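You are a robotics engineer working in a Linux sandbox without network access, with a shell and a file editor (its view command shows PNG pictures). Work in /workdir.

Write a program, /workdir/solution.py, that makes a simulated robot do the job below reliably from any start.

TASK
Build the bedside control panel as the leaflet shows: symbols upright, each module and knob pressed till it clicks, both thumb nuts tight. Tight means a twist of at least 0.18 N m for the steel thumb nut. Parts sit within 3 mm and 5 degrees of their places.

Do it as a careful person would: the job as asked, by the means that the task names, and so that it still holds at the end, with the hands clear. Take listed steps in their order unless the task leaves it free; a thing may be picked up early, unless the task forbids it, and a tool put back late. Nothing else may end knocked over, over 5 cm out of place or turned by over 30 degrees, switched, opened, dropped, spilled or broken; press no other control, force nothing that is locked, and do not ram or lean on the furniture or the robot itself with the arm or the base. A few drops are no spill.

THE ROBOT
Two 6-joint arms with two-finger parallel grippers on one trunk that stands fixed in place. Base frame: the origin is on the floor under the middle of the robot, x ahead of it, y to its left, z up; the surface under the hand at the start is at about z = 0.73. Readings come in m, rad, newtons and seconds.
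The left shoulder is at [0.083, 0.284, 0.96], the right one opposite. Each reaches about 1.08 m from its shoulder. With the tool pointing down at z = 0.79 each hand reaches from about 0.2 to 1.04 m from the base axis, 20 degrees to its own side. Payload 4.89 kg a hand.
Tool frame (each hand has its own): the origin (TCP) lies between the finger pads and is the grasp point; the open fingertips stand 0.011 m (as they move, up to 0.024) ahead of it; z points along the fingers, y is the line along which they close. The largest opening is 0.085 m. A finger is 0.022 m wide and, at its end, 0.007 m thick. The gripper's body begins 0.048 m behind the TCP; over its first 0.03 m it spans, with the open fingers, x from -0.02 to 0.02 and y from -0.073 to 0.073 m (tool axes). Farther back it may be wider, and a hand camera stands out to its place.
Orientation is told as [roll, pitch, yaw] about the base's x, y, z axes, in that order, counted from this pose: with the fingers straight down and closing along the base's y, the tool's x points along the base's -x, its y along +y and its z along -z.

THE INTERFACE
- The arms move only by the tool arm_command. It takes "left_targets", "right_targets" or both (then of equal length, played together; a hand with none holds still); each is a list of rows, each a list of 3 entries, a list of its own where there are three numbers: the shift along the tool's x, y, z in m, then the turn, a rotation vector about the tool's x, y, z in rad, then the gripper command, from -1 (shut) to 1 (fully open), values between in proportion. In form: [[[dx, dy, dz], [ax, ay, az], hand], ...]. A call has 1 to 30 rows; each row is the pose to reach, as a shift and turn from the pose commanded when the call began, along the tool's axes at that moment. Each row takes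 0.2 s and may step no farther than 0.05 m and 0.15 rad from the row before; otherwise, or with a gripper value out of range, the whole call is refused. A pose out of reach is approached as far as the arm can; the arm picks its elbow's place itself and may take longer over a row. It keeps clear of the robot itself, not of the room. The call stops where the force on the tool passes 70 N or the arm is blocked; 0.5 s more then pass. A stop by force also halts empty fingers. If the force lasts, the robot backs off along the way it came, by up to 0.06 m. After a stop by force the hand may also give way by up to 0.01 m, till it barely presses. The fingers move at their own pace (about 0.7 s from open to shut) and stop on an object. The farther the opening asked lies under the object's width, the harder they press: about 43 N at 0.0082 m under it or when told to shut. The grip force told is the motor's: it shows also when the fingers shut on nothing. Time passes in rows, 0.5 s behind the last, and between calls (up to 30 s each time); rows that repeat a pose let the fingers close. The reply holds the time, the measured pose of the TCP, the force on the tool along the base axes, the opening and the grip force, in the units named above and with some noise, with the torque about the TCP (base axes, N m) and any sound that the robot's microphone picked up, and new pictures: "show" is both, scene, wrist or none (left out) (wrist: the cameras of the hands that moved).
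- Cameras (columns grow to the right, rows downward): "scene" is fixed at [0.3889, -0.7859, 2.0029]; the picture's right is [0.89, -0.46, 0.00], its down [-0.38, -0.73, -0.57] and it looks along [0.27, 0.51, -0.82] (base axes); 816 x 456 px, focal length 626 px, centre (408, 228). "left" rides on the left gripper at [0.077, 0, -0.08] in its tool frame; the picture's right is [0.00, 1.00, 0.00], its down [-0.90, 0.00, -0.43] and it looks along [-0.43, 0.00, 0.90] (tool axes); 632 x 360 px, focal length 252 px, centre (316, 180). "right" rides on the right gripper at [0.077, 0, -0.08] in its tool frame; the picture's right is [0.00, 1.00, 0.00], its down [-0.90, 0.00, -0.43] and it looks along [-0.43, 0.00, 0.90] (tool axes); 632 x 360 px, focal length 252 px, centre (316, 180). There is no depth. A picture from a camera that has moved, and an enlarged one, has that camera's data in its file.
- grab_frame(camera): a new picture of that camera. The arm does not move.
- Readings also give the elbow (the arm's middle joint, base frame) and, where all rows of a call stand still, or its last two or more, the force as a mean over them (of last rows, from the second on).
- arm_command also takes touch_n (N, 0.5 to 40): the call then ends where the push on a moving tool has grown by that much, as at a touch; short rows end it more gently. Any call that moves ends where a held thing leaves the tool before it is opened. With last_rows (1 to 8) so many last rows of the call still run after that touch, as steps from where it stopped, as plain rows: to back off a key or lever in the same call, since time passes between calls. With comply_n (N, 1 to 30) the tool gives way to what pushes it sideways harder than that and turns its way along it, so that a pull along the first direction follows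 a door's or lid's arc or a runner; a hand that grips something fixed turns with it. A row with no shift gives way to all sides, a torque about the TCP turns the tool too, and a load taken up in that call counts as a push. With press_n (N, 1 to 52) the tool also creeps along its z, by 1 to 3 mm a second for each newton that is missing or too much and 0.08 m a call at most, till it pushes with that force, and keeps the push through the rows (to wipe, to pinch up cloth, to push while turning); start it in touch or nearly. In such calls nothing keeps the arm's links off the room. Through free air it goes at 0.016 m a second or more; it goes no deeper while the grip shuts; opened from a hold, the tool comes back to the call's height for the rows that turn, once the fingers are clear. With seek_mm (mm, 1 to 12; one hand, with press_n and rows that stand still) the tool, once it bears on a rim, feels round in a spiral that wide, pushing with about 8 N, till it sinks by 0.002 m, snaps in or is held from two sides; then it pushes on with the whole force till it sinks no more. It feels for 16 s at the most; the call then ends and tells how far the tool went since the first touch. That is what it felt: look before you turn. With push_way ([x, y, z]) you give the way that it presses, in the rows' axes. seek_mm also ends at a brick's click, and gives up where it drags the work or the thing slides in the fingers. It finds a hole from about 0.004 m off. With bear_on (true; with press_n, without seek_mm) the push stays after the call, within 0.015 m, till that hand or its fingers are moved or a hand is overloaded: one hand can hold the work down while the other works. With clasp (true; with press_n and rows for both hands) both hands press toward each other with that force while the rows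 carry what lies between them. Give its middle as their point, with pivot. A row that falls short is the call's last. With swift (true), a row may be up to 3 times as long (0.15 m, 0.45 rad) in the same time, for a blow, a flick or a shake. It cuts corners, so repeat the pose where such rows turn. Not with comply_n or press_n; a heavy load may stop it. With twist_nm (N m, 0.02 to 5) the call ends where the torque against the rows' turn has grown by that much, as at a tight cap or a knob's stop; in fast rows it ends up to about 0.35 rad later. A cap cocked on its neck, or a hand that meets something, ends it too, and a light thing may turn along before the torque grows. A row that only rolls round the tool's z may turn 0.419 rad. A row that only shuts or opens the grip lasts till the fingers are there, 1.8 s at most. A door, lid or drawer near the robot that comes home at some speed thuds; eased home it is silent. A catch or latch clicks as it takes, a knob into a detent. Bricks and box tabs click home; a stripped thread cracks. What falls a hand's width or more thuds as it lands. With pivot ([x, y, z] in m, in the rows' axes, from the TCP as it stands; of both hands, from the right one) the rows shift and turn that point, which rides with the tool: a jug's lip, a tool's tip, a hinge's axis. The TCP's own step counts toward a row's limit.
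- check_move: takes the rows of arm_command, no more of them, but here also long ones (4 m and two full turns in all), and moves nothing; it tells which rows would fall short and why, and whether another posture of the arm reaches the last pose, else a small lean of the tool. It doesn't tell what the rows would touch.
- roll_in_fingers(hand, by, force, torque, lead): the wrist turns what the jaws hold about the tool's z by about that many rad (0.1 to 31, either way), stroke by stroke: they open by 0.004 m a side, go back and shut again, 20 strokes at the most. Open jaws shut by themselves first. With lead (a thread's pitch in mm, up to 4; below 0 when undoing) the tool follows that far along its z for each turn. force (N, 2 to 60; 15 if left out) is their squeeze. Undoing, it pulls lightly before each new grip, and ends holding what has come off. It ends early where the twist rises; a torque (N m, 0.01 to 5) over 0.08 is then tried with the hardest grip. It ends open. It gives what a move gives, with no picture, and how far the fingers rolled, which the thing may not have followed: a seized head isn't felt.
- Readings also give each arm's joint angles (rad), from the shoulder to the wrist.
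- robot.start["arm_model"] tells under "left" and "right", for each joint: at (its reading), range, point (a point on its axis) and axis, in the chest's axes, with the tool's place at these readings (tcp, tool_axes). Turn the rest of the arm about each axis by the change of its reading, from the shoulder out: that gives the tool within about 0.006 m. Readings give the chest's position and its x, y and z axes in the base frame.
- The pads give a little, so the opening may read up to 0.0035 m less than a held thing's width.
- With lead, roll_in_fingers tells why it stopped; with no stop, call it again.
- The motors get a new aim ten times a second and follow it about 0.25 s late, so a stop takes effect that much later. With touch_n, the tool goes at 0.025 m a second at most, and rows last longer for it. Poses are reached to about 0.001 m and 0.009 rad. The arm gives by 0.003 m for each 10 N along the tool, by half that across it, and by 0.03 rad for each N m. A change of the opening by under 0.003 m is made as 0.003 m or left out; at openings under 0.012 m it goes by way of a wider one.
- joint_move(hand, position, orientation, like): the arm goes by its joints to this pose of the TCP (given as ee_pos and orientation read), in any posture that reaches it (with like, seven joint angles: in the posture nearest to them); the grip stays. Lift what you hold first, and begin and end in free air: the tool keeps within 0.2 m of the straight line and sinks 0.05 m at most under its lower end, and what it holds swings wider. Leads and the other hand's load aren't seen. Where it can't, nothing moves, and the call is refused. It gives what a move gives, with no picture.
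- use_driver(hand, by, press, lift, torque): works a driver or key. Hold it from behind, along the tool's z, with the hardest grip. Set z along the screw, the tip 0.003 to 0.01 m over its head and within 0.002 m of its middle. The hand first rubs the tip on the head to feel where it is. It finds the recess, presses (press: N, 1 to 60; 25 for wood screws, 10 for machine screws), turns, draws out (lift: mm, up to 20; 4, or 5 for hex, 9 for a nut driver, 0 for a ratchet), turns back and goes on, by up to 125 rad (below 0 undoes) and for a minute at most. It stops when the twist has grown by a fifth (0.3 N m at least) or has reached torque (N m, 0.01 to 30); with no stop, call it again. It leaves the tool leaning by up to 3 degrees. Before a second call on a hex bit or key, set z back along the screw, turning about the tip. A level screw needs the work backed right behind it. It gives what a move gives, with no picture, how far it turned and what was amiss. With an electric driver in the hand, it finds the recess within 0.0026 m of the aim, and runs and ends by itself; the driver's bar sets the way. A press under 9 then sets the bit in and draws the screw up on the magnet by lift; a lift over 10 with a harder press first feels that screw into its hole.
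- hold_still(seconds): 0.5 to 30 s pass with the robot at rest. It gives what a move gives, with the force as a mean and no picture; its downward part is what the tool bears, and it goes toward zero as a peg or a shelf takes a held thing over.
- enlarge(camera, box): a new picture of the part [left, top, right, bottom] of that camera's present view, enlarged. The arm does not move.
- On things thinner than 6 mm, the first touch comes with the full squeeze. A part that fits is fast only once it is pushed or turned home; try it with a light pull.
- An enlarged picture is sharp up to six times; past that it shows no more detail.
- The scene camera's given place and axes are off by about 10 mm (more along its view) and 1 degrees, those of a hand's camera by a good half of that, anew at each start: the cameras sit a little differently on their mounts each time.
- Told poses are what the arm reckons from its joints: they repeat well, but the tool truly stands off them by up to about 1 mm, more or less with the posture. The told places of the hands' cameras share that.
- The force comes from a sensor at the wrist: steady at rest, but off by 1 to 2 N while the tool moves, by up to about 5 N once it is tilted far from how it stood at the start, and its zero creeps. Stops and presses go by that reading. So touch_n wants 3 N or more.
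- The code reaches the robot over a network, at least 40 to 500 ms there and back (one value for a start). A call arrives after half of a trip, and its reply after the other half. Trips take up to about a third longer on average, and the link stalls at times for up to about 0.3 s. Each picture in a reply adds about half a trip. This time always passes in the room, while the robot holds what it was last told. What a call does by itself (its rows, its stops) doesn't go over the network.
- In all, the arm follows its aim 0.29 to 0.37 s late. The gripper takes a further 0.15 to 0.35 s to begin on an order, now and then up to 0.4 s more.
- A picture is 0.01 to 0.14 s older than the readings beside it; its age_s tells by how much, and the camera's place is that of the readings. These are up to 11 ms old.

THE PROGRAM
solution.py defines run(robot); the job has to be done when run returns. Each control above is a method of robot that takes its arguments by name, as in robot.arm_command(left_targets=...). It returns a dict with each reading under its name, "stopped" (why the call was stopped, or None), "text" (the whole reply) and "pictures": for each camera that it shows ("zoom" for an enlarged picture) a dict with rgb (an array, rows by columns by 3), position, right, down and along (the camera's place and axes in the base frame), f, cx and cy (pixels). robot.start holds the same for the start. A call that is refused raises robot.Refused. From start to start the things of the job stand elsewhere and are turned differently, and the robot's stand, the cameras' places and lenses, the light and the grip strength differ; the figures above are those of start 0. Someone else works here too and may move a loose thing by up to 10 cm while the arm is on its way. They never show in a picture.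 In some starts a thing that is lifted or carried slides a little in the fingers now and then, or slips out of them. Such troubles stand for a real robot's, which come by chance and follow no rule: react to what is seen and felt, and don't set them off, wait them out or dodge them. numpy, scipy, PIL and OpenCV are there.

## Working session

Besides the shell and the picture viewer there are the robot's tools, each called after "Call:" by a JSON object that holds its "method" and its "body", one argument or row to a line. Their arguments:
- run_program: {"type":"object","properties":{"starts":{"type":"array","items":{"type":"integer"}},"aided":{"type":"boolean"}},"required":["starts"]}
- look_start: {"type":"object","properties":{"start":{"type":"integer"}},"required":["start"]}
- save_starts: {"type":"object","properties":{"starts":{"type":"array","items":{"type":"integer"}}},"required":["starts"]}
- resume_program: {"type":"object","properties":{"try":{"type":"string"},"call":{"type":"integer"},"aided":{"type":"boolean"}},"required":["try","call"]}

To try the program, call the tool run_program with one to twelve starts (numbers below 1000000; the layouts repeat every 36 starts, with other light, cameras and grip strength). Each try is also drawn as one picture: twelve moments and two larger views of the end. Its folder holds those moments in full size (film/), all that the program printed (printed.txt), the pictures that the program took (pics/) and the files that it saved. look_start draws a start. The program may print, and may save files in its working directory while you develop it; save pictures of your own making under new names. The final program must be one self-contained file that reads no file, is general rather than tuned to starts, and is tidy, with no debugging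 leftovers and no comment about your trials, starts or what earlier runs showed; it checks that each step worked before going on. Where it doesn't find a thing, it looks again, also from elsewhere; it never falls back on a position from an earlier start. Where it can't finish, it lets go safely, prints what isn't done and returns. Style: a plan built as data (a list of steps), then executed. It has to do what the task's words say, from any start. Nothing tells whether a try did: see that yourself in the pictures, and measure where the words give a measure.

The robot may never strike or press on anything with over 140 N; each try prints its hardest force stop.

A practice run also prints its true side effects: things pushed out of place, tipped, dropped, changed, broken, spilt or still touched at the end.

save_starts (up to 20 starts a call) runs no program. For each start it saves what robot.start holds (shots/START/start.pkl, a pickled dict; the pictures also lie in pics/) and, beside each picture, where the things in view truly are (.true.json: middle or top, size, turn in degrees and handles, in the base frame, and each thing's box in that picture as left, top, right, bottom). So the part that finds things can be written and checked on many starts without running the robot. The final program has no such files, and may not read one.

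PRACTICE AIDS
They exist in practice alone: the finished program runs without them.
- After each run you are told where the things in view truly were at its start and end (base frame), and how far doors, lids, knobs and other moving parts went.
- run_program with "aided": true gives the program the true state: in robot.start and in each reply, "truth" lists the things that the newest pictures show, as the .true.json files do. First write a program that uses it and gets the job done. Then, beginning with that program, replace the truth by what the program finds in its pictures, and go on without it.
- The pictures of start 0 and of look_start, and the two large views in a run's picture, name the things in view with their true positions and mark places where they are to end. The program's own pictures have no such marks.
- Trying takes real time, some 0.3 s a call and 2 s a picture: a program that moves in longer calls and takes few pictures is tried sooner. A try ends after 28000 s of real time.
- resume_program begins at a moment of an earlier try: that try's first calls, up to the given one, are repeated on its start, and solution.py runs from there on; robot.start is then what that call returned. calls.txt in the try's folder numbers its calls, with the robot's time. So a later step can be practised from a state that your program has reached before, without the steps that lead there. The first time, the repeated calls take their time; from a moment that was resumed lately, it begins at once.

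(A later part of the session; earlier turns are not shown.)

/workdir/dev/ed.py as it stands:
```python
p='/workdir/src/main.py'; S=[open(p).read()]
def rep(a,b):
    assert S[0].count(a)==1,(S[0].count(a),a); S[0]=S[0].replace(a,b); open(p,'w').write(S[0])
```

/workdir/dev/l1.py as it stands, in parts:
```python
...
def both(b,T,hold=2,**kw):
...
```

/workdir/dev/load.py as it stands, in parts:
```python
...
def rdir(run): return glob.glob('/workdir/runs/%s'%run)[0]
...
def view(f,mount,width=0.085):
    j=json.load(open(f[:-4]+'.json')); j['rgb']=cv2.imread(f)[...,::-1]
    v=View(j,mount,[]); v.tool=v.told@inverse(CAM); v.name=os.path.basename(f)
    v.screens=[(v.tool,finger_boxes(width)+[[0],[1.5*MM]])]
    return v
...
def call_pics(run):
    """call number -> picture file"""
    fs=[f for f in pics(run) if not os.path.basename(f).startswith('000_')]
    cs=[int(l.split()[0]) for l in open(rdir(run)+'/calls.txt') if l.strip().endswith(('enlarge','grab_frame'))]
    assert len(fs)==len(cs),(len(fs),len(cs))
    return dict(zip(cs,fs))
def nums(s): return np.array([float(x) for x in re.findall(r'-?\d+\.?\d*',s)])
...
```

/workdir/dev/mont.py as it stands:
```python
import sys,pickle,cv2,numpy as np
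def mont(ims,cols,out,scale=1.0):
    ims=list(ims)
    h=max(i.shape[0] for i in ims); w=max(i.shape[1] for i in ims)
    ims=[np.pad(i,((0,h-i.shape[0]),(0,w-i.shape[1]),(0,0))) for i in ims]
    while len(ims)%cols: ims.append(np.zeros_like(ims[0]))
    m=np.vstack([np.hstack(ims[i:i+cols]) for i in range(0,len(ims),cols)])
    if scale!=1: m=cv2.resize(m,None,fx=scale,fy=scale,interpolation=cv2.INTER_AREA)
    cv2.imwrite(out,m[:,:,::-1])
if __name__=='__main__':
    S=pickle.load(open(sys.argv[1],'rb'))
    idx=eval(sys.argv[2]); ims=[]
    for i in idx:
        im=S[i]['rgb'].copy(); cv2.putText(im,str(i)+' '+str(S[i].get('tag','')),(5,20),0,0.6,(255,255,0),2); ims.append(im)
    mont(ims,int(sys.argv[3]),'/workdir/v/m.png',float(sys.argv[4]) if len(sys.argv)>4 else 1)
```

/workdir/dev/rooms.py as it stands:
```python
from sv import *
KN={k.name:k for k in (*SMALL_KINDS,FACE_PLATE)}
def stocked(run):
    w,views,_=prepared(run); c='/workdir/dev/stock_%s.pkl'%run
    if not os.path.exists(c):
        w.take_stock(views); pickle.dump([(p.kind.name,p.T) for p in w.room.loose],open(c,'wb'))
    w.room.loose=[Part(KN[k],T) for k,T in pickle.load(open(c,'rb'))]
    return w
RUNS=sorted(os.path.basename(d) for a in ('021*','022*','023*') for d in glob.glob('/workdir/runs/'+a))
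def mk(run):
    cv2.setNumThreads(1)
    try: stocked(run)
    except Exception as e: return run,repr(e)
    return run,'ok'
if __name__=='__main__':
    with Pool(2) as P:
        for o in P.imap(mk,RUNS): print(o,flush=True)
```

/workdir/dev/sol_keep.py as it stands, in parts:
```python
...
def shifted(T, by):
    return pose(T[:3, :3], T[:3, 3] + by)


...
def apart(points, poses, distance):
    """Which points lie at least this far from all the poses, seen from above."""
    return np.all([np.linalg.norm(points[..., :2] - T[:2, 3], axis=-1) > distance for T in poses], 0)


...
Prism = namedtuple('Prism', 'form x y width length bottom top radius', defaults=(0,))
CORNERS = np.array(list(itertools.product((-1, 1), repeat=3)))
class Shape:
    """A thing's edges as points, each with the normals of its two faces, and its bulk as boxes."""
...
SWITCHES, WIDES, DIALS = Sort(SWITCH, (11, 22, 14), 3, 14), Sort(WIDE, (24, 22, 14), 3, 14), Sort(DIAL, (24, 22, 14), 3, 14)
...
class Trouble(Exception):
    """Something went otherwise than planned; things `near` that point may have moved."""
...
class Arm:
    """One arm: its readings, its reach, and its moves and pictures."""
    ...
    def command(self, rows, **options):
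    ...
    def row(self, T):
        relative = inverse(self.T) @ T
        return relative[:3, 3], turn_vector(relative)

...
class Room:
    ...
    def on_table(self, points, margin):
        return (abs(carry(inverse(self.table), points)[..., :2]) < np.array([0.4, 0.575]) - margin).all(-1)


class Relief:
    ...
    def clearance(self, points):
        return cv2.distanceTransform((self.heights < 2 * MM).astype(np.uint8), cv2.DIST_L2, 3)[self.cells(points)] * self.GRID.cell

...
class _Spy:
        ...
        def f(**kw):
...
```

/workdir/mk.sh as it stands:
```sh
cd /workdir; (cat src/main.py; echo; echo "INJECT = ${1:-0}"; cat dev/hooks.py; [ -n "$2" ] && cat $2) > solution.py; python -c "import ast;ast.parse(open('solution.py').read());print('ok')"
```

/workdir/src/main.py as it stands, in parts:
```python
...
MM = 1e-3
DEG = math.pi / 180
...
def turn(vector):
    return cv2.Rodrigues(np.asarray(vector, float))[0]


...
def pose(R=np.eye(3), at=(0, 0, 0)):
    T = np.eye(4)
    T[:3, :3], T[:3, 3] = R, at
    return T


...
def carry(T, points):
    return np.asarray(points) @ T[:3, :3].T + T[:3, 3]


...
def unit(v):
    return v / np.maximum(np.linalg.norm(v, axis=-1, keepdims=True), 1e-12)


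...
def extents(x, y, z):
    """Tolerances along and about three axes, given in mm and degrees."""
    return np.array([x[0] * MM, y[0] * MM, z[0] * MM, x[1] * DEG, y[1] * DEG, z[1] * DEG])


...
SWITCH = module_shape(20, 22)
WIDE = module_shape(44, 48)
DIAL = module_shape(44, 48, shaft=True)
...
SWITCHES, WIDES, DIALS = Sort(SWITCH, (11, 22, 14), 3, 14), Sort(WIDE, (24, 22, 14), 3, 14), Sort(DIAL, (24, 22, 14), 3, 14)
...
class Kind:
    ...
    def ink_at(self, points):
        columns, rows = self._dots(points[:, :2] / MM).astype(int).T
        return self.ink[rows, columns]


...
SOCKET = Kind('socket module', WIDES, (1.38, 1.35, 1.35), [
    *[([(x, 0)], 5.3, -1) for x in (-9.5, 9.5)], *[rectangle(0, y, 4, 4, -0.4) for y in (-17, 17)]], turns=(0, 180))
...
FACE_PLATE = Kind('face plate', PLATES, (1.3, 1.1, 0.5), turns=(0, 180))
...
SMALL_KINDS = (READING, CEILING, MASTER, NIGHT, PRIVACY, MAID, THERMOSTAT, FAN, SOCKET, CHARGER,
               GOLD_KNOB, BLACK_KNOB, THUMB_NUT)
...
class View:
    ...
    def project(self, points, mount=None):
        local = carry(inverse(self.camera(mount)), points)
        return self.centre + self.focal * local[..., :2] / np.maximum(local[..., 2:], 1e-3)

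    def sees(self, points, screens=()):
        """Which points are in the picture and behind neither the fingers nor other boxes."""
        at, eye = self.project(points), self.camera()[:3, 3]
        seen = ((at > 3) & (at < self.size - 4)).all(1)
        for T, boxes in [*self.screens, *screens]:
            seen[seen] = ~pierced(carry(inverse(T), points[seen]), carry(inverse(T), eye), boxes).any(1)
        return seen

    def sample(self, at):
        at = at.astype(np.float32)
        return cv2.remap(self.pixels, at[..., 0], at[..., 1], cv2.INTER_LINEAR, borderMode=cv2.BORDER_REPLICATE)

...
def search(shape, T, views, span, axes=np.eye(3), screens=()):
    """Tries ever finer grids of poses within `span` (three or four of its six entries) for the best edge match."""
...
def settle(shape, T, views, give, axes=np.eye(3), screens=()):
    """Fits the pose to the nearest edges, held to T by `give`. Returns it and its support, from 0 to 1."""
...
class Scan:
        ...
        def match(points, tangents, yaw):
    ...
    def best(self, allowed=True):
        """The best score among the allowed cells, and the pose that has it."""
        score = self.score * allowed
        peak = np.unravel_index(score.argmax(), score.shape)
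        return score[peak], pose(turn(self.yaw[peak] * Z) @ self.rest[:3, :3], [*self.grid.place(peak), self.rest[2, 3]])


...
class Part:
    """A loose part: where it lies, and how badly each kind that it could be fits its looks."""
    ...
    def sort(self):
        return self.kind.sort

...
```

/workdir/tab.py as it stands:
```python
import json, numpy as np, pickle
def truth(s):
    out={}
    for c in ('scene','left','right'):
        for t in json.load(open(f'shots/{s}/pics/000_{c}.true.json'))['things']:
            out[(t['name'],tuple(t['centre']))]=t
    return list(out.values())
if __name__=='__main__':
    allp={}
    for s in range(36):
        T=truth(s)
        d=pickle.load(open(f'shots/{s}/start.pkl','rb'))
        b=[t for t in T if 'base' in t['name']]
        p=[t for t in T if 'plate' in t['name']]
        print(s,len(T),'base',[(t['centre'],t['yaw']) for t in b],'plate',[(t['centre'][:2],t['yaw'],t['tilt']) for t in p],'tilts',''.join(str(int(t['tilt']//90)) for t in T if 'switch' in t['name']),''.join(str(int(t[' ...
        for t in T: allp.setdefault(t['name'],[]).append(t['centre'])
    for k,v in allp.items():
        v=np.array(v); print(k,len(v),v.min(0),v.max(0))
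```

```bash
cd /workdir/dev; export OMP_NUM_THREADS=1 OPENBLAS_NUM_THREADS=1; cat load.py; cat > t41.py <<'E'
from load import *
import main
from multiprocessing import Pool
KN={k.name:k for k in (*SMALL_KINDS,FACE_PLATE)}
def pm(kind,T,v,mode):
    half = kind.sort.half
    reach = half[0] - 2 * MM
    x, y = np.mgrid[-reach:reach:0.6 * MM, -20 * MM:20 * MM:0.6 * MM].reshape(2, -1)
    wanted = np.hypot(x, y) > (12 * MM if kind.sort is DIALS else -1)
    face = np.column_stack([x, y, np.full(len(x), half[2])])[wanted]
    points = carry(T, face); seen=v.sees(points)
    if seen.mean()<.5: return np.nan
    shade=v.sample(v.project(points[seen])[None])[0].mean(1); ink=kind.ink_at(face[seen]).copy(); up=face[seen][:,1]>0
    if mode:
        for a in (shade,ink):
            for m in (up,~up): a[m]-=a[m].mean()
    return float(unit(shade-shade.mean())@unit(ink-ink.mean()))
def job(run):
    try: cp=call_pics(run)
    except AssertionError: return []
    mounts={}; out=[]; kind=None; base=None
    for l in open(rdir(run)+'/log.txt'):
        m=re.match(r'\[(\d+) \d+\] +(.*)',l)
        if not m: continue
        n,t=int(m[1]),m[2]
        if t.startswith('calibrate'):
            side=cp[n].split('_')[-1][:-4]; mounts[side]=nums(re.search(r'\[(.*)\]',t)[1])/1000; yaw=float(t.split('yaw')[1])
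        if t.startswith('STEP snap_in'): kind=KN[t[13:].split(' cpu')[0]]
        g=re.match(r'sits (SWITCH|WIDE|DIAL) sup (\S+) .*\((.*)\)',t)
        if g and n in cp:
            at=nums(g[3]); best=None
            for side in mounts:
                v=view(cp[n],mounts[side],0.053); T=pose(turn(yaw*DEG*Z),at)
                T,s=settle(kind.sort.shape,T,[v],extents((.5,.5),(.5,.5),(.5,2)))
                if best is None or s>best[0]: best=(s,v,T)
            s,v,T=best
            out.append((run,n,kind.name,float(g[2]),[round(pm(kind,T,v,m),2) for m in (0,1)],[round(max(pm(k,T@f,v,m) for k in SMALL_KINDS if k.sort is kind.sort for f in Part.FLIPS[:2] if not(k is kind and (f[0,0]>0 or k is SOCKET))),2) for m in (0,1)]))
    return out
if __name__=='__main__':
    runs=sorted(os.path.basename(d) for a in sys.argv[1:] for d in glob.glob('/workdir/runs/'+a))
    with Pool(2) as P: R=sum(P.map(job,runs),[])
    for k in KN:
        r=np.array([x[4]+x[5] for x in R if x[2]==k])
        if len(r): print(k,len(r),'own p0/p10/p50',np.nanpercentile(r[:,:2],(0,10,50),axis=0).T.round(2).tolist(),'rival max',np.nanmax(r[:,2:],0))
    for x in R:
        if min(x[4])<.45: print(x)
E
timeout 500 python t41.py '034*' '033*' '032*'
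```

```text
import sys,glob,json,os,re; sys.path[:0]=['/workdir','/workdir/src','/workdir/dev']
from main import *
from mont import mont
def rdir(run): return glob.glob('/workdir/runs/%s'%run)[0]
def pics(run):
    return sorted(glob.glob(rdir(run)+'/pics/*.png'),key=lambda f:int(os.path.basename(f).split('_')[0]))
CAM=pose(np.column_stack([Y,np.cross(CAMERA_LOOKS,Y),CAMERA_LOOKS]),CAMERA_AT)
def view(f,mount,width=0.085):
    j=json.load(open(f[:-4]+'.json')); j['rgb']=cv2.imread(f)[...,::-1]
    v=View(j,mount,[]); v.tool=v.told@inverse(CAM); v.name=os.path.basename(f)
    v.screens=[(v.tool,finger_boxes(width)+[[0],[1.5*MM]])]
    return v
def survey_sets(run):
    """groups of consecutive hand pictures"""
    fs=[f for f in pics(run) if '000_' not in f]
    out=[]
    for f in fs:
        side=f.split('_')[-1][:-4]
        if out and out[-1][0]==side: out[-1][1].append(f)
        else: out.append([side,[f]])
    return out
def true_base(run):
    from tab import truth
    b=[x for x in truth(int(run.split('start')[1])%36) if 'base' in x['name']][0]
    return pose(turn(b['yaw']*DEG*Z),(*b['centre'][:2],0.729))
def draw(v,shape,T,screens=(),tag=''):
    im=v.pixels.clip(0,255).astype(np.uint8); e=Edges(v,shape,T,screens)
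    if len(e.points):
        o,c=e.nearest(2)
        for u,oo,cc in zip(e.at,o,c):
            cv2.circle(im,tuple(int(x) for x in u*16),14,(0,255,0) if abs(oo)<1.2 and cc>.5 else (255,0,255),-1,cv2.LINE_AA,4)
    cv2.putText(im,tag,(4,14),0,.5,(255,255,0),1); return im
def calib_sets(run):
    B=true_base(run); out=[]
    for side,fs in survey_sets(run):
        if side=='zoom': break
        keep=[]
        for f in fs:
            j=json.load(open(f[:-4]+'.json')); r=B[:3,3]+[0,0,.026]-j['position']; a=np.array(j['along'])
            if np.linalg.norm(r-a*(r@a))<0.03 and np.linalg.norm(r)<0.33: keep.append(f)
        if len(keep)>=4: out.append(keep[-5:])
    return out
def call_pics(run):
    """call number -> picture file"""
    fs=[f for f in pics(run) if not os.path.basename(f).startswith('000_')]
    cs=[int(l.split()[0]) for l in open(rdir(run)+'/calls.txt') if l.strip().endswith(('enlarge','grab_frame'))]
    assert len(fs)==len(cs),(len(fs),len(cs))
    return dict(zip(cs,fs))
def nums(s): return np.array([float(x) for x in re.findall(r'-?\d+\.?\d*',s)])
def inhand(run):
    cp=call_pics(run); mounts={}; out=[]; last=None; k=0; cal=[]
    KN={k.name:k for k in (*SMALL_KINDS,FACE_PLATE)}
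    for l in open(rdir(run)+'/log.txt'):
        m=re.match(r'\[(\d+) \d+\] +(.*)',l)
        if not m: continue
        n,t=int(m[1]),m[2]
        if t.startswith('calibrate'):
            side=cp[n].split('_')[-1][:-4]; mounts[side]=nums(re.search(r'\[(.*)\]',t)[1])/1000
        if t.startswith('picked'):
            g=re.match(r'picked (.*) (left|right) cost .* hold z \[(.*?)\] y \[(.*?)\]',t); kind=KN[g[1]]; side=g[2]
            z,y=unit(nums(g[3])),unit(nums(g[4])); y=unit(y-z*(y@z)); H=np.column_stack([np.cross(y,z),y,z])
        if t.startswith('measure_load') and n!=last:
            last=n; g=re.search(r'sup (\S+) d \[(.*?)\] w \[(.*?)\] \((.*)\)',t)
            width=2*kind.sort.half[1] if kind.sort.round else 2*abs(y)@kind.sort.half
            v=view(cp[n],mounts[side],width); A=v.tool[:3,:3]
            T=pose(A@H.T,nums(g[4])-A@nums(g[2])/1000)
            wide=[view(cp[q],mounts[side],width) for q in (n-1,n+1) if q in cp and 'zoom' not in cp[q]]
            out.append(dict(run=run,n=n,kind=kind,v=v,T=T,A=A,old=float(g[1]),wide=wide[0] if wide else None))
    return out
cv2.setNumThreads(0)
reading lamp switch 49 own p0/p10/p50 [[-0.36, 0.65, 0.86], [-0.29, 0.77, 0.88]] rival max [0.41 0.39]
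ceiling light switch 51 own p0/p10/p50 [[-0.23, 0.25, 0.75], [-0.16, 0.47, 0.76]] rival max [0.51 0.46]
master switch 24 own p0/p10/p50 [[-0.07, 0.31, 0.8], [-0.04, 0.3, 0.8]] rival max [0.63 0.62]
night light switch 24 own p0/p10/p50 [[-0.05, 0.71, 0.9], [-0.05, 0.76, 0.9]] rival max [0.63 0.59]
privacy switch 25 own p0/p10/p50 [[-0.14, 0.16, 0.83], [-0.06, 0.24, 0.83]] rival max [0.62 0.61]
maid call switch 23 own p0/p10/p50 [[-0.05, 0.39, 0.84], [-0.04, 0.42, 0.84]] rival max [0.47 0.48]
thermostat module 27 own p0/p10/p50 [[0.01, 0.32, 0.59], [0.0, 0.37, 0.6]] rival max [0.44 0.46]
fan speed module 28 own p0/p10/p50 [[-0.07, 0.04, 0.69], [-0.07, 0.05, 0.7]] rival max [0.34 0.34]
socket module 29 own p0/p10/p50 [[-0.05, 0.0, 0.66], [-0.06, 0.01, 0.66]] rival max [0.04 0.05]
charger module 26 own p0/p10/p50 [[-0.2, 0.5, 0.67], [-0.2, 0.5, 0.68]] rival max [0.41 0.41]
('032_start119', 78, 'thermostat module', 0.54, [0.05, 0.04], [0.04, 0.03])
('032_start119', 150, 'socket module', 0.43, [0.02, 0.02], [-0.06, -0.06])
('032_start119', 220, 'charger module', 0.41, [-0.02, -0.02], [0.1, 0.09])
('032_start119', 281, 'fan speed module', 0.47, [-0.07, -0.07], [0.12, 0.12])
('032_start119', 351, 'reading lamp switch', 0.59, [0.09, 0.06], [0.18, 0.22])
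('032_start119', 454, 'master switch', 0.59, [-0.07, -0.04], [0.16, 0.12])
('032_start119', 616, 'ceiling light switch', 0.42, [0.03, 0.06], [0.04, 0.07])
('032_start119', 699, 'reading lamp switch', 0.43, [-0.36, -0.29], [0.3, 0.23])
('032_start121', 78, 'thermostat module', 0.51, [0.01, -0.0], [0.11, 0.13])
('032_start121', 152, 'socket module', 0.72, [0.0, -0.0], [-0.33, -0.33])
('032_start121', 283, 'ceiling light switch', 0.65, [0.13, 0.13], [0.13, 0.13])
('032_start121', 395, 'night light switch', 0.55, [-0.03, -0.05], [0.16, 0.16])
('032_start121', 424, 'night light switch', 0.53, [-0.05, -0.04], [0.1, 0.12])
('032_start121', 480, 'privacy switch', 0.4, [-0.0, 0.04], [0.1, 0.14])
('032_start121', 549, 'maid call switch', 0.58, [-0.05, -0.04], [0.19, 0.12])
('032_start121', 594, 'maid call switch', 0.75, [0.35, 0.37], [0.46, 0.41])
('032_start121', 663, 'reading lamp switch', 0.53, [-0.01, 0.05], [0.19, 0.14])
('032_start122', 97, 'socket module', 0.47, [-0.03, -0.03], [-0.2, -0.21])
('032_start122', 120, 'socket module', 0.65, [-0.05, -0.06], [-0.19, -0.22])
('032_start122', 185, 'fan speed module', 0.53, [0.05, 0.06], [0.05, 0.04])
('032_start122', 285, 'ceiling light switch', 0.33, [-0.23, -0.16], [0.22, 0.28])
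('032_start125', 119, 'charger module', 0.74, [-0.2, -0.2], [0.03, 0.03])
('032_start125', 168, 'fan speed module', 0.45, [-0.06, -0.05], [0.1, 0.09])
('032_start125', 213, 'fan speed module', 0.45, [0.01, 0.02], [0.07, 0.06])
('032_start125', 320, 'master switch', 0.57, [-0.02, 0.02], [0.05, 0.08])
('032_start125', 435, 'maid call switch', 0.59, [-0.01, 0.0], [0.05, 0.03])
('032_start125', 540, 'reading lamp switch', 0.56, [-0.11, -0.12], [0.14, 0.13])
('033_start165', 91, 'socket module', 0.76, [0.0, 0.01], [-0.27, -0.27])
('033_start169', 104, 'thermostat module', 0.63, [0.08, 0.08], [0.01, 0.01])
('033_start169', 247, 'ceiling light switch', 0.57, [0.13, 0.16], [0.11, 0.09])
('033_start171', 279, 'privacy switch', 0.39, [-0.14, -0.06], [0.04, 0.01])
('033_start172', 334, 'privacy switch', 0.52, [-0.04, 0.04], [0.1, 0.06])
('034_start182', 310, 'privacy switch', 0.97, [0.41, 0.76], [0.32, 0.5])
('034_start182', 394, 'ceiling light switch', 0.76, [0.13, 0.51], [0.35, 0.38])
('034_start182', 405, 'ceiling light switch', 0.95, [0.3, 0.64], [0.27, 0.33])
('034_start185', 265, 'master switch', 0.59, [0.26, 0.24], [0.4, 0.37])
('034_start201', 188, 'ceiling light switch', 0.67, [0.25, 0.47], [0.38, 0.34])
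('034_start202', 204, 'master switch', 0.58, [0.42, 0.43], [0.38, 0.41])
```

```bash
cd /workdir/dev; export OMP_NUM_THREADS=1 OPENBLAS_NUM_THREADS=1; (timeout 280 python sv.py '034*' > sv_old.txt; cat sv_old.txt); python - <<'E'
from ed import rep
rep("""            shade = views[i].sample(views[i].project(points[seen])[None])[0].mean(1)
            return float(unit(shade - shade.mean()) @ unit(kind.ink_at(face[seen]) - kind.ink_at(face[seen]).mean()))
""","""            both = np.array([views[i].sample(views[i].project(points[seen])[None])[0].mean(1), kind.ink_at(face[seen])])
            upper = face[seen, 1] > 0
            for part in (upper, ~upper) if kind.sort is SWITCHES else (upper | ~upper,):  # a rocker's halves are lit unlike
                both[:, part] -= both[:, part].mean(1, keepdims=True)
            return float(unit(both[0]) @ unit(both[1]))
""")
rep("""    BALL = np.vstack([np.eye(3), -np.eye(3), unit(CORNERS)])
""","""    JOINT = 0.06 * np.vstack([np.eye(3), -np.eye(3), unit(CORNERS), CORNERS[::2] * [0.45, 0.45, 1.4]])  # the room a joint takes
""")
rep("(joints[:, None] + 0.06 * self.BALL)","(joints[:, None] + self.JOINT)")
rep("""        self.command([self.row(shifted(T, Z * h)) for h in heights], touch_n=touch)
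        return""","""        self.command([self.row(shifted(T, Z * h)) for h in heights], touch_n=touch)
        if 'blocked' in str(self.stopped):
            self.balk(self.T, 'was blocked')
        return""")
rep("""            if self.stopped:
                self.balked.append(self.T)
                raise Trouble(f'the {self.side} arm was stopped ({self.stopped})', self.T)
""","""            if self.stopped:
                self.balk(self.T, f'was stopped ({self.stopped})')
""")
rep("""            self.balked.append(goal)
            raise Trouble(f'the {self.side} arm fell short')
""","""            self.balk(goal, 'fell short')

    def balk(self, T, how):
        self.balked.append(T)
        raise Trouble(f'the {self.side} arm {how}', self.T if self.stopped else None)
""")
E
python -c "
import sys; sys.path.insert(0,'../src'); from main import *; print(Arm.JOINT[-4:])"
timeout 280 python sv.py '034*'
```

```text
034_start180 cal ['0.97/0.90', '0.96/0.88'] base err [1.3 0.2] found 17 cpu 19 minsup 0.83 maxmis 4.2
034_start181 cal ['0.97/0.87', '0.95/0.85'] base err [1.3 0.2] found 17 cpu 19 minsup 0.73 maxmis 8.4
034_start182 cal ['0.97/0.89', '0.94/0.82'] base err [0.7 0.5] found 17 cpu 22 minsup 0.82 maxmis 3.6
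034_start185 cal ['0.96/0.86', '0.95/0.87'] base err [2.2 0.1] found 18 cpu 20 minsup 0.58 maxmis 8.6
    EXTRA socket module [ 0.481 -0.554  0.742] sup 0.58 mis 8.6
034_start196 cal ['0.97/0.89', '0.94/0.83'] base err [1.5 0.5] found 17 cpu 19 minsup 0.73 maxmis 7.2
034_start200 cal ['0.94/0.83', '0.89/0.78'] base err [0.9 0.1] found 17 cpu 20 minsup 0.72 maxmis 8.6
034_start201 cal ['0.97/0.89', '0.96/0.87'] base err [0.8 0.5] found 17 cpu 24 minsup 0.72 maxmis 6.4
034_start202 cal ['0.96/0.85', '0.94/0.84'] base err [1.2 0.2] found 17 cpu 22 minsup 0.82 maxmis 4.4
034_start205 cal ['0.95/0.87', '0.95/0.88'] base err [0.7 0.1] found 17 cpu 19 minsup 0.88 maxmis 3.6
034_start206 cal ['0.97/0.89', '0.95/0.85'] base err [0.7 0.2] found 18 cpu 23 minsup 0.56 maxmis 8.1
    EXTRA socket module [0.481 0.521 0.743] sup 0.56 mis 7.9
[[-0.027 -0.027 -0.084]
 [-0.027  0.027 -0.084]
 [ 0.027 -0.027 -0.084]
 [ 0.027  0.027 -0.084]]
034_start180 cal ['0.97/0.90', '0.96/0.88'] base err [1.3 0.2] found 17 cpu 22 minsup 0.83 maxmis 4.2
034_start181 cal ['0.97/0.87', '0.95/0.85'] base err [1.3 0.2] found 17 cpu 20 minsup 0.73 maxmis 8.4
034_start182 cal ['0.97/0.89', '0.94/0.82'] base err [0.7 0.5] found 17 cpu 20 minsup 0.82 maxmis 3.6
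034_start185 cal ['0.96/0.86', '0.95/0.87'] base err [2.2 0.1] found 18 cpu 20 minsup 0.58 maxmis 8.6
    EXTRA socket module [ 0.481 -0.554  0.742] sup 0.58 mis 8.6
034_start196 cal ['0.97/0.89', '0.94/0.83'] base err [1.5 0.5] found 17 cpu 20 minsup 0.73 maxmis 7.2
034_start200 cal ['0.94/0.83', '0.89/0.78'] base err [0.9 0.1] found 17 cpu 21 minsup 0.72 maxmis 8.8
034_start201 cal ['0.97/0.89', '0.96/0.87'] base err [0.8 0.5] found 17 cpu 22 minsup 0.72 maxmis 6.4
034_start202 cal ['0.96/0.85', '0.94/0.84'] base err [1.2 0.2] found 17 cpu 20 minsup 0.82 maxmis 4.4
034_start205 cal ['0.95/0.87', '0.95/0.88'] base err [0.7 0.1] found 17 cpu 21 minsup 0.88 maxmis 3.6
034_start206 cal ['0.97/0.89', '0.95/0.85'] base err [0.7 0.2] found 18 cpu 23 minsup 0.56 maxmis 8.1
    EXTRA socket module [0.481 0.521 0.743] sup 0.56 mis 7.9
```

```bash
cd /workdir/dev; export OMP_NUM_THREADS=1 OPENBLAS_NUM_THREADS=1; python - <<'E'
from ed import rep
rep("""    JOINT = 0.06 * np.vstack([np.eye(3), -np.eye(3), unit(CORNERS), CORNERS[::2] * [0.45, 0.45, 1.4]])  # the room a joint takes
""","""    # The room that a wrist joint takes; most of it downward, where the forearm ends.
    JOINT = 0.06 * np.vstack([np.eye(3), np.diag([-1, -1, -1.4]), unit(CORNERS), CORNERS[::2] * [0.45, 0.45, 1.3]])
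""")
rep("""        allowed = room.on_table(points, 0.012) & (relief.clearance(points).T > 6 * MM)
""","""        corners = [room.table @ pose(at=corner * TABLE_HALF) for corner in CORNERS[::2]]  # they look like a part's
        allowed = room.on_table(points, 0.012) & apart(points, corners, 0.06) & (relief.clearance(points).T > 6 * MM)
""")
rep("(room.table[:2, 3], [0.4, 0.575]) if around","(room.table[:2, 3], TABLE_HALF[:2]) if around")
rep("< np.array([0.4, 0.575]) - margin)","< TABLE_HALF[:2] - margin)")
rep("TABLE = Shape([Prism('outline', 0, 0, 800, 1150, 0, 0)], 15)","TABLE = Shape([Prism('outline', 0, 0, *2 * TABLE_HALF[:2] / MM, 0, 0)], 15)")
rep("""TIGHT = 0.18""","""TABLE_HALF = np.array([0.4, 0.575, 0])
TIGHT = 0.18""")
rep("near = self.room.table[0, 3] - 0.4","near = self.room.table[0, 3] - TABLE_HALF[0]")
E
cat mc.py | head -80; timeout 100 python sv.py '034_start185' '034_start206'
```

```text
"""planner Monte-Carlo without robot: mc.py seeds mode runs..."""
from rooms import *
import main, time, io, contextlib
def command(self, rows, **o):
    s,w=rows[-1]; self.T=self.T@pose(turn(np.array(w,float)),s); self.stopped=None
    self.width=self.opening or (self.width-SPARE_OPENING if not self.load and self.was else self.width); self.was=self.opening
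    self.ymax=max(getattr(self,'ymax',-9),0)
Arm.command=command
for n,r in (('inspect',True),('measure_load',None),('check_print',None),('measure_base',True),('sits',True),('look_again',None),('search_table',None),('search_strays',None),('clear_stray',False)):
    setattr(Worker,n,(lambda r:lambda *a,**k:r)(r))
_sd=Worker.set_down
def sd(self,arm,T):
    self.moves.append(arm.load.kind.name); 
    if arm.load.kind is STRAY: raise Stuck('stray grip used')
    _sd(self,arm,T)
Worker.set_down=sd
def scatter(w,rng,mode):
    for p in w.room.loose:
        if p.kind is FACE_PLATE or rng.random()>(.25 if mode==1 else .5): continue
        for _ in range(30):
            T=shifted(p.T,turn(rng.uniform(0,6.3)*Z)@X*rng.uniform(.05,.1))
            R=T[:3,:3]
            if mode==2: R=[np.eye(3),LYING,LYING.T,ON_END,ON_END.T,np.diag([1.,-1,-1])][rng.choice([0,1,5] if p.sort.round else [0,1,2,3,4] if p.sort is DIALS else 6)]
            T=p.sort.rested(pose(turn(rng.uniform(0,6.3)*Z)@R,T[:3,3]),w.room.floor)
            pts=carry(T,p.sort.skin)
            if w.room.on_table(pts,.03).all() and Relief(w.room,[p]).clearance(pts).min()>.008: p.T=T; break
def job(a):
    run,seed,mode=a; cv2.setNumThreads(1); t=time.process_time()
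    w=stocked(run); rng=np.random.default_rng(seed+int(run[-2:].strip('t'))); w.moves=[]
    if sorted(p.kind.name for p in w.room.loose)!=sorted(s.kind.name for s in PLAN[2:]): return '%s bad stock'%run
    for arm in w.arms: arm.T=arm.rest; arm.was=1
    if mode: scatter(w,rng,mode)
    out=''; w.todo=list(PLAN[1:]); counts=[]
    try:
        w.bring_near(None); w.todo=w.todo[1:]; counts.append(len(w.moves))
        while w.todo:
            step=w.todo[0]; n=len(w.moves); part=w.find(step.kind); at=part.T
            try:
                arm,goal=w.fetch(step); arm.T=goal; arm.let_go(); arm.lift()
            except (Trouble,Stuck) as e:
                out+='\n    %s: %s at table %s up %s yaw %.0f moves %s'%(step.kind.name,e,carry(inverse(w.room.table),at[:3,3])[:2].round(3),np.rint(at[2,:3]),math.degrees(math.atan2(at[1,1],at[0,1])),w.moves[n:])
                if part in w.room.loose: w.room.loose.remove(part)
                for arm in w.arms: arm.load=None; arm.T=arm.rest; arm.opening=arm.width=.085
            counts.append(len(w.moves)-n); w.room.fit(step); w.todo=w.todo[1:]
    except (Trouble,Stuck) as e: out+='\n   FAIL %s'%e
    return '%s seed %d table %s shifts %s cpu %.0f%s'%(run,seed,w.room.table[:2,3].round(2),''.join(map(str,counts)),time.process_time()-t,out)
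if __name__=='__main__':
    seeds,mode=eval(sys.argv[1]),int(sys.argv[2])
    runs=sorted(os.path.basename(d) for a in sys.argv[3:] for d in glob.glob('/workdir/runs/'+a))
    with Pool(2) as P:
        for o in P.imap(job,[(r,s,mode) for s in seeds for r in runs]): print(o,flush=True)
034_start185 cal ['0.96/0.86', '0.95/0.87'] base err [2.2 0.1] found 17 cpu 21 minsup 0.69 maxmis 5.8
034_start206 cal ['0.97/0.89', '0.95/0.85'] base err [0.7 0.2] found 17 cpu 21 minsup 0.83 maxmis 8.1
```

```bash
cd /workdir/dev; export OMP_NUM_THREADS=1 OPENBLAS_NUM_THREADS=1; cat rooms.py | head -30; rm -f stock_034* ; timeout 560 python mc.py '[0]' 0 '034*' '033*' 2>&1 | tail -30
```

```text
from sv import *
KN={k.name:k for k in (*SMALL_KINDS,FACE_PLATE)}
def stocked(run):
    w,views,_=prepared(run); c='/workdir/dev/stock_%s.pkl'%run
    if not os.path.exists(c):
        w.take_stock(views); pickle.dump([(p.kind.name,p.T) for p in w.room.loose],open(c,'wb'))
    w.room.loose=[Part(KN[k],T) for k,T in pickle.load(open(c,'rb'))]
    return w
RUNS=sorted(os.path.basename(d) for a in ('021*','022*','023*') for d in glob.glob('/workdir/runs/'+a))
def mk(run):
    cv2.setNumThreads(1)
    try: stocked(run)
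    except Exception as e: return run,repr(e)
    return run,'ok'
if __name__=='__main__':
    with Pool(2) as P:
        for o in P.imap(mk,RUNS): print(o,flush=True)
033_start158 seed 0 table [ 0.61 -0.06] shifts 000001111111100000 cpu 9
033_start162 seed 0 table [ 0.61 -0.06] shifts 000002112111100000 cpu 8
033_start163 seed 0 table [ 0.81 -0.07] shifts 000011112122100001 cpu 9
033_start164 seed 0 table [ 0.71 -0.06] shifts 000101121221100000 cpu 9
033_start165 seed 0 table [ 0.61 -0.06] shifts 000001121212100000 cpu 9
033_start167 seed 0 table [0.71 0.03] shifts 000001111111100000 cpu 8
033_start168 bad stock
033_start169 seed 0 table [ 0.71 -0.06] shifts 010001111212100000 cpu 8
033_start171 seed 0 table [ 0.82 -0.06] shifts 000102121111101100 cpu 10
033_start172 seed 0 table [ 0.76 -0.06] shifts 000012111111100000 cpu 8
034_start180 seed 0 table [ 0.81 -0.06] shifts 010001112112200001 cpu 26
034_start181 seed 0 table [0.86 0.03] shifts 000011211211100110 cpu 28
034_start182 seed 0 table [ 0.76 -0.07] shifts 001001222112200000 cpu 27
034_start185 seed 0 table [ 0.86 -0.02] shifts 101100011211200000 cpu 28
034_start196 seed 0 table [ 0.81 -0.07] shifts 001011122111200001 cpu 28
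034_start200 seed 0 table [ 0.71 -0.06] shifts 000101121221100000 cpu 27
034_start201 seed 0 table [ 0.61 -0.06] shifts 000001121212100000 cpu 28
034_start202 seed 0 table [ 0.71 -0.07] shifts 000001111112100000 cpu 27
034_start205 seed 0 table [ 0.71 -0.06] shifts 010001111212100000 cpu 27
034_start206 seed 0 table [ 0.86 -0.02] shifts 011001121122101101 cpu 28
```

```bash
cd /workdir/dev; export OMP_NUM_THREADS=1 OPENBLAS_NUM_THREADS=1; timeout 570 python mc.py '[1,2,3,4,5,6,7,8]' 1 '034_start180' '034_start181' '034_start185' '034_start196' '034_start206' '033_start163' '033_start171' '034_start200' '034_start201' 2>&1 | grep -B1 "^   " | cut -c1-220
```

```text
034_start206 seed 1 table [ 0.86 -0.02] shifts 011001111120101101 cpu 11
    ceiling light switch: no grip reaches a stray part at table [0.279 0.378] up [1. 0. 0.] yaw -117 moves []
--
034_start206 seed 2 table [ 0.86 -0.02] shifts 011001121112201101 cpu 14
    maid call switch: stray grip used at table [ 0.032 -0.029] up [-1.  0.  0.] yaw -115 moves ['stray part']
--
034_start200 seed 3 table [ 0.71 -0.06] shifts 010101121211200000 cpu 10
    thermostat module: stray grip used at table [-0.156  0.156] up [-0. -0.  1.] yaw -81 moves ['stray part']
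--
034_start185 seed 5 table [ 0.86 -0.02] shifts 101000011211200000 cpu 11
    charger module: no grip reaches a stray part at table [0.204 0.44 ] up [-0. -0.  1.] yaw 143 moves []
--
034_start206 seed 5 table [ 0.86 -0.02] shifts 010011121120101101 cpu 11
    ceiling light switch: no grip reaches a stray part at table [0.294 0.267] up [1. 0. 0.] yaw -79 moves []
--
034_start185 seed 7 table [ 0.86 -0.02] shifts 000101012011200000 cpu 9
    privacy switch: no grip reaches a stray part at table [0.27  0.365] up [-1. -0.  0.] yaw 108 moves []
```

```bash
cd /workdir; sh mk.sh; cp src/main.py dev/main_v6.py
```

```text
ok
```

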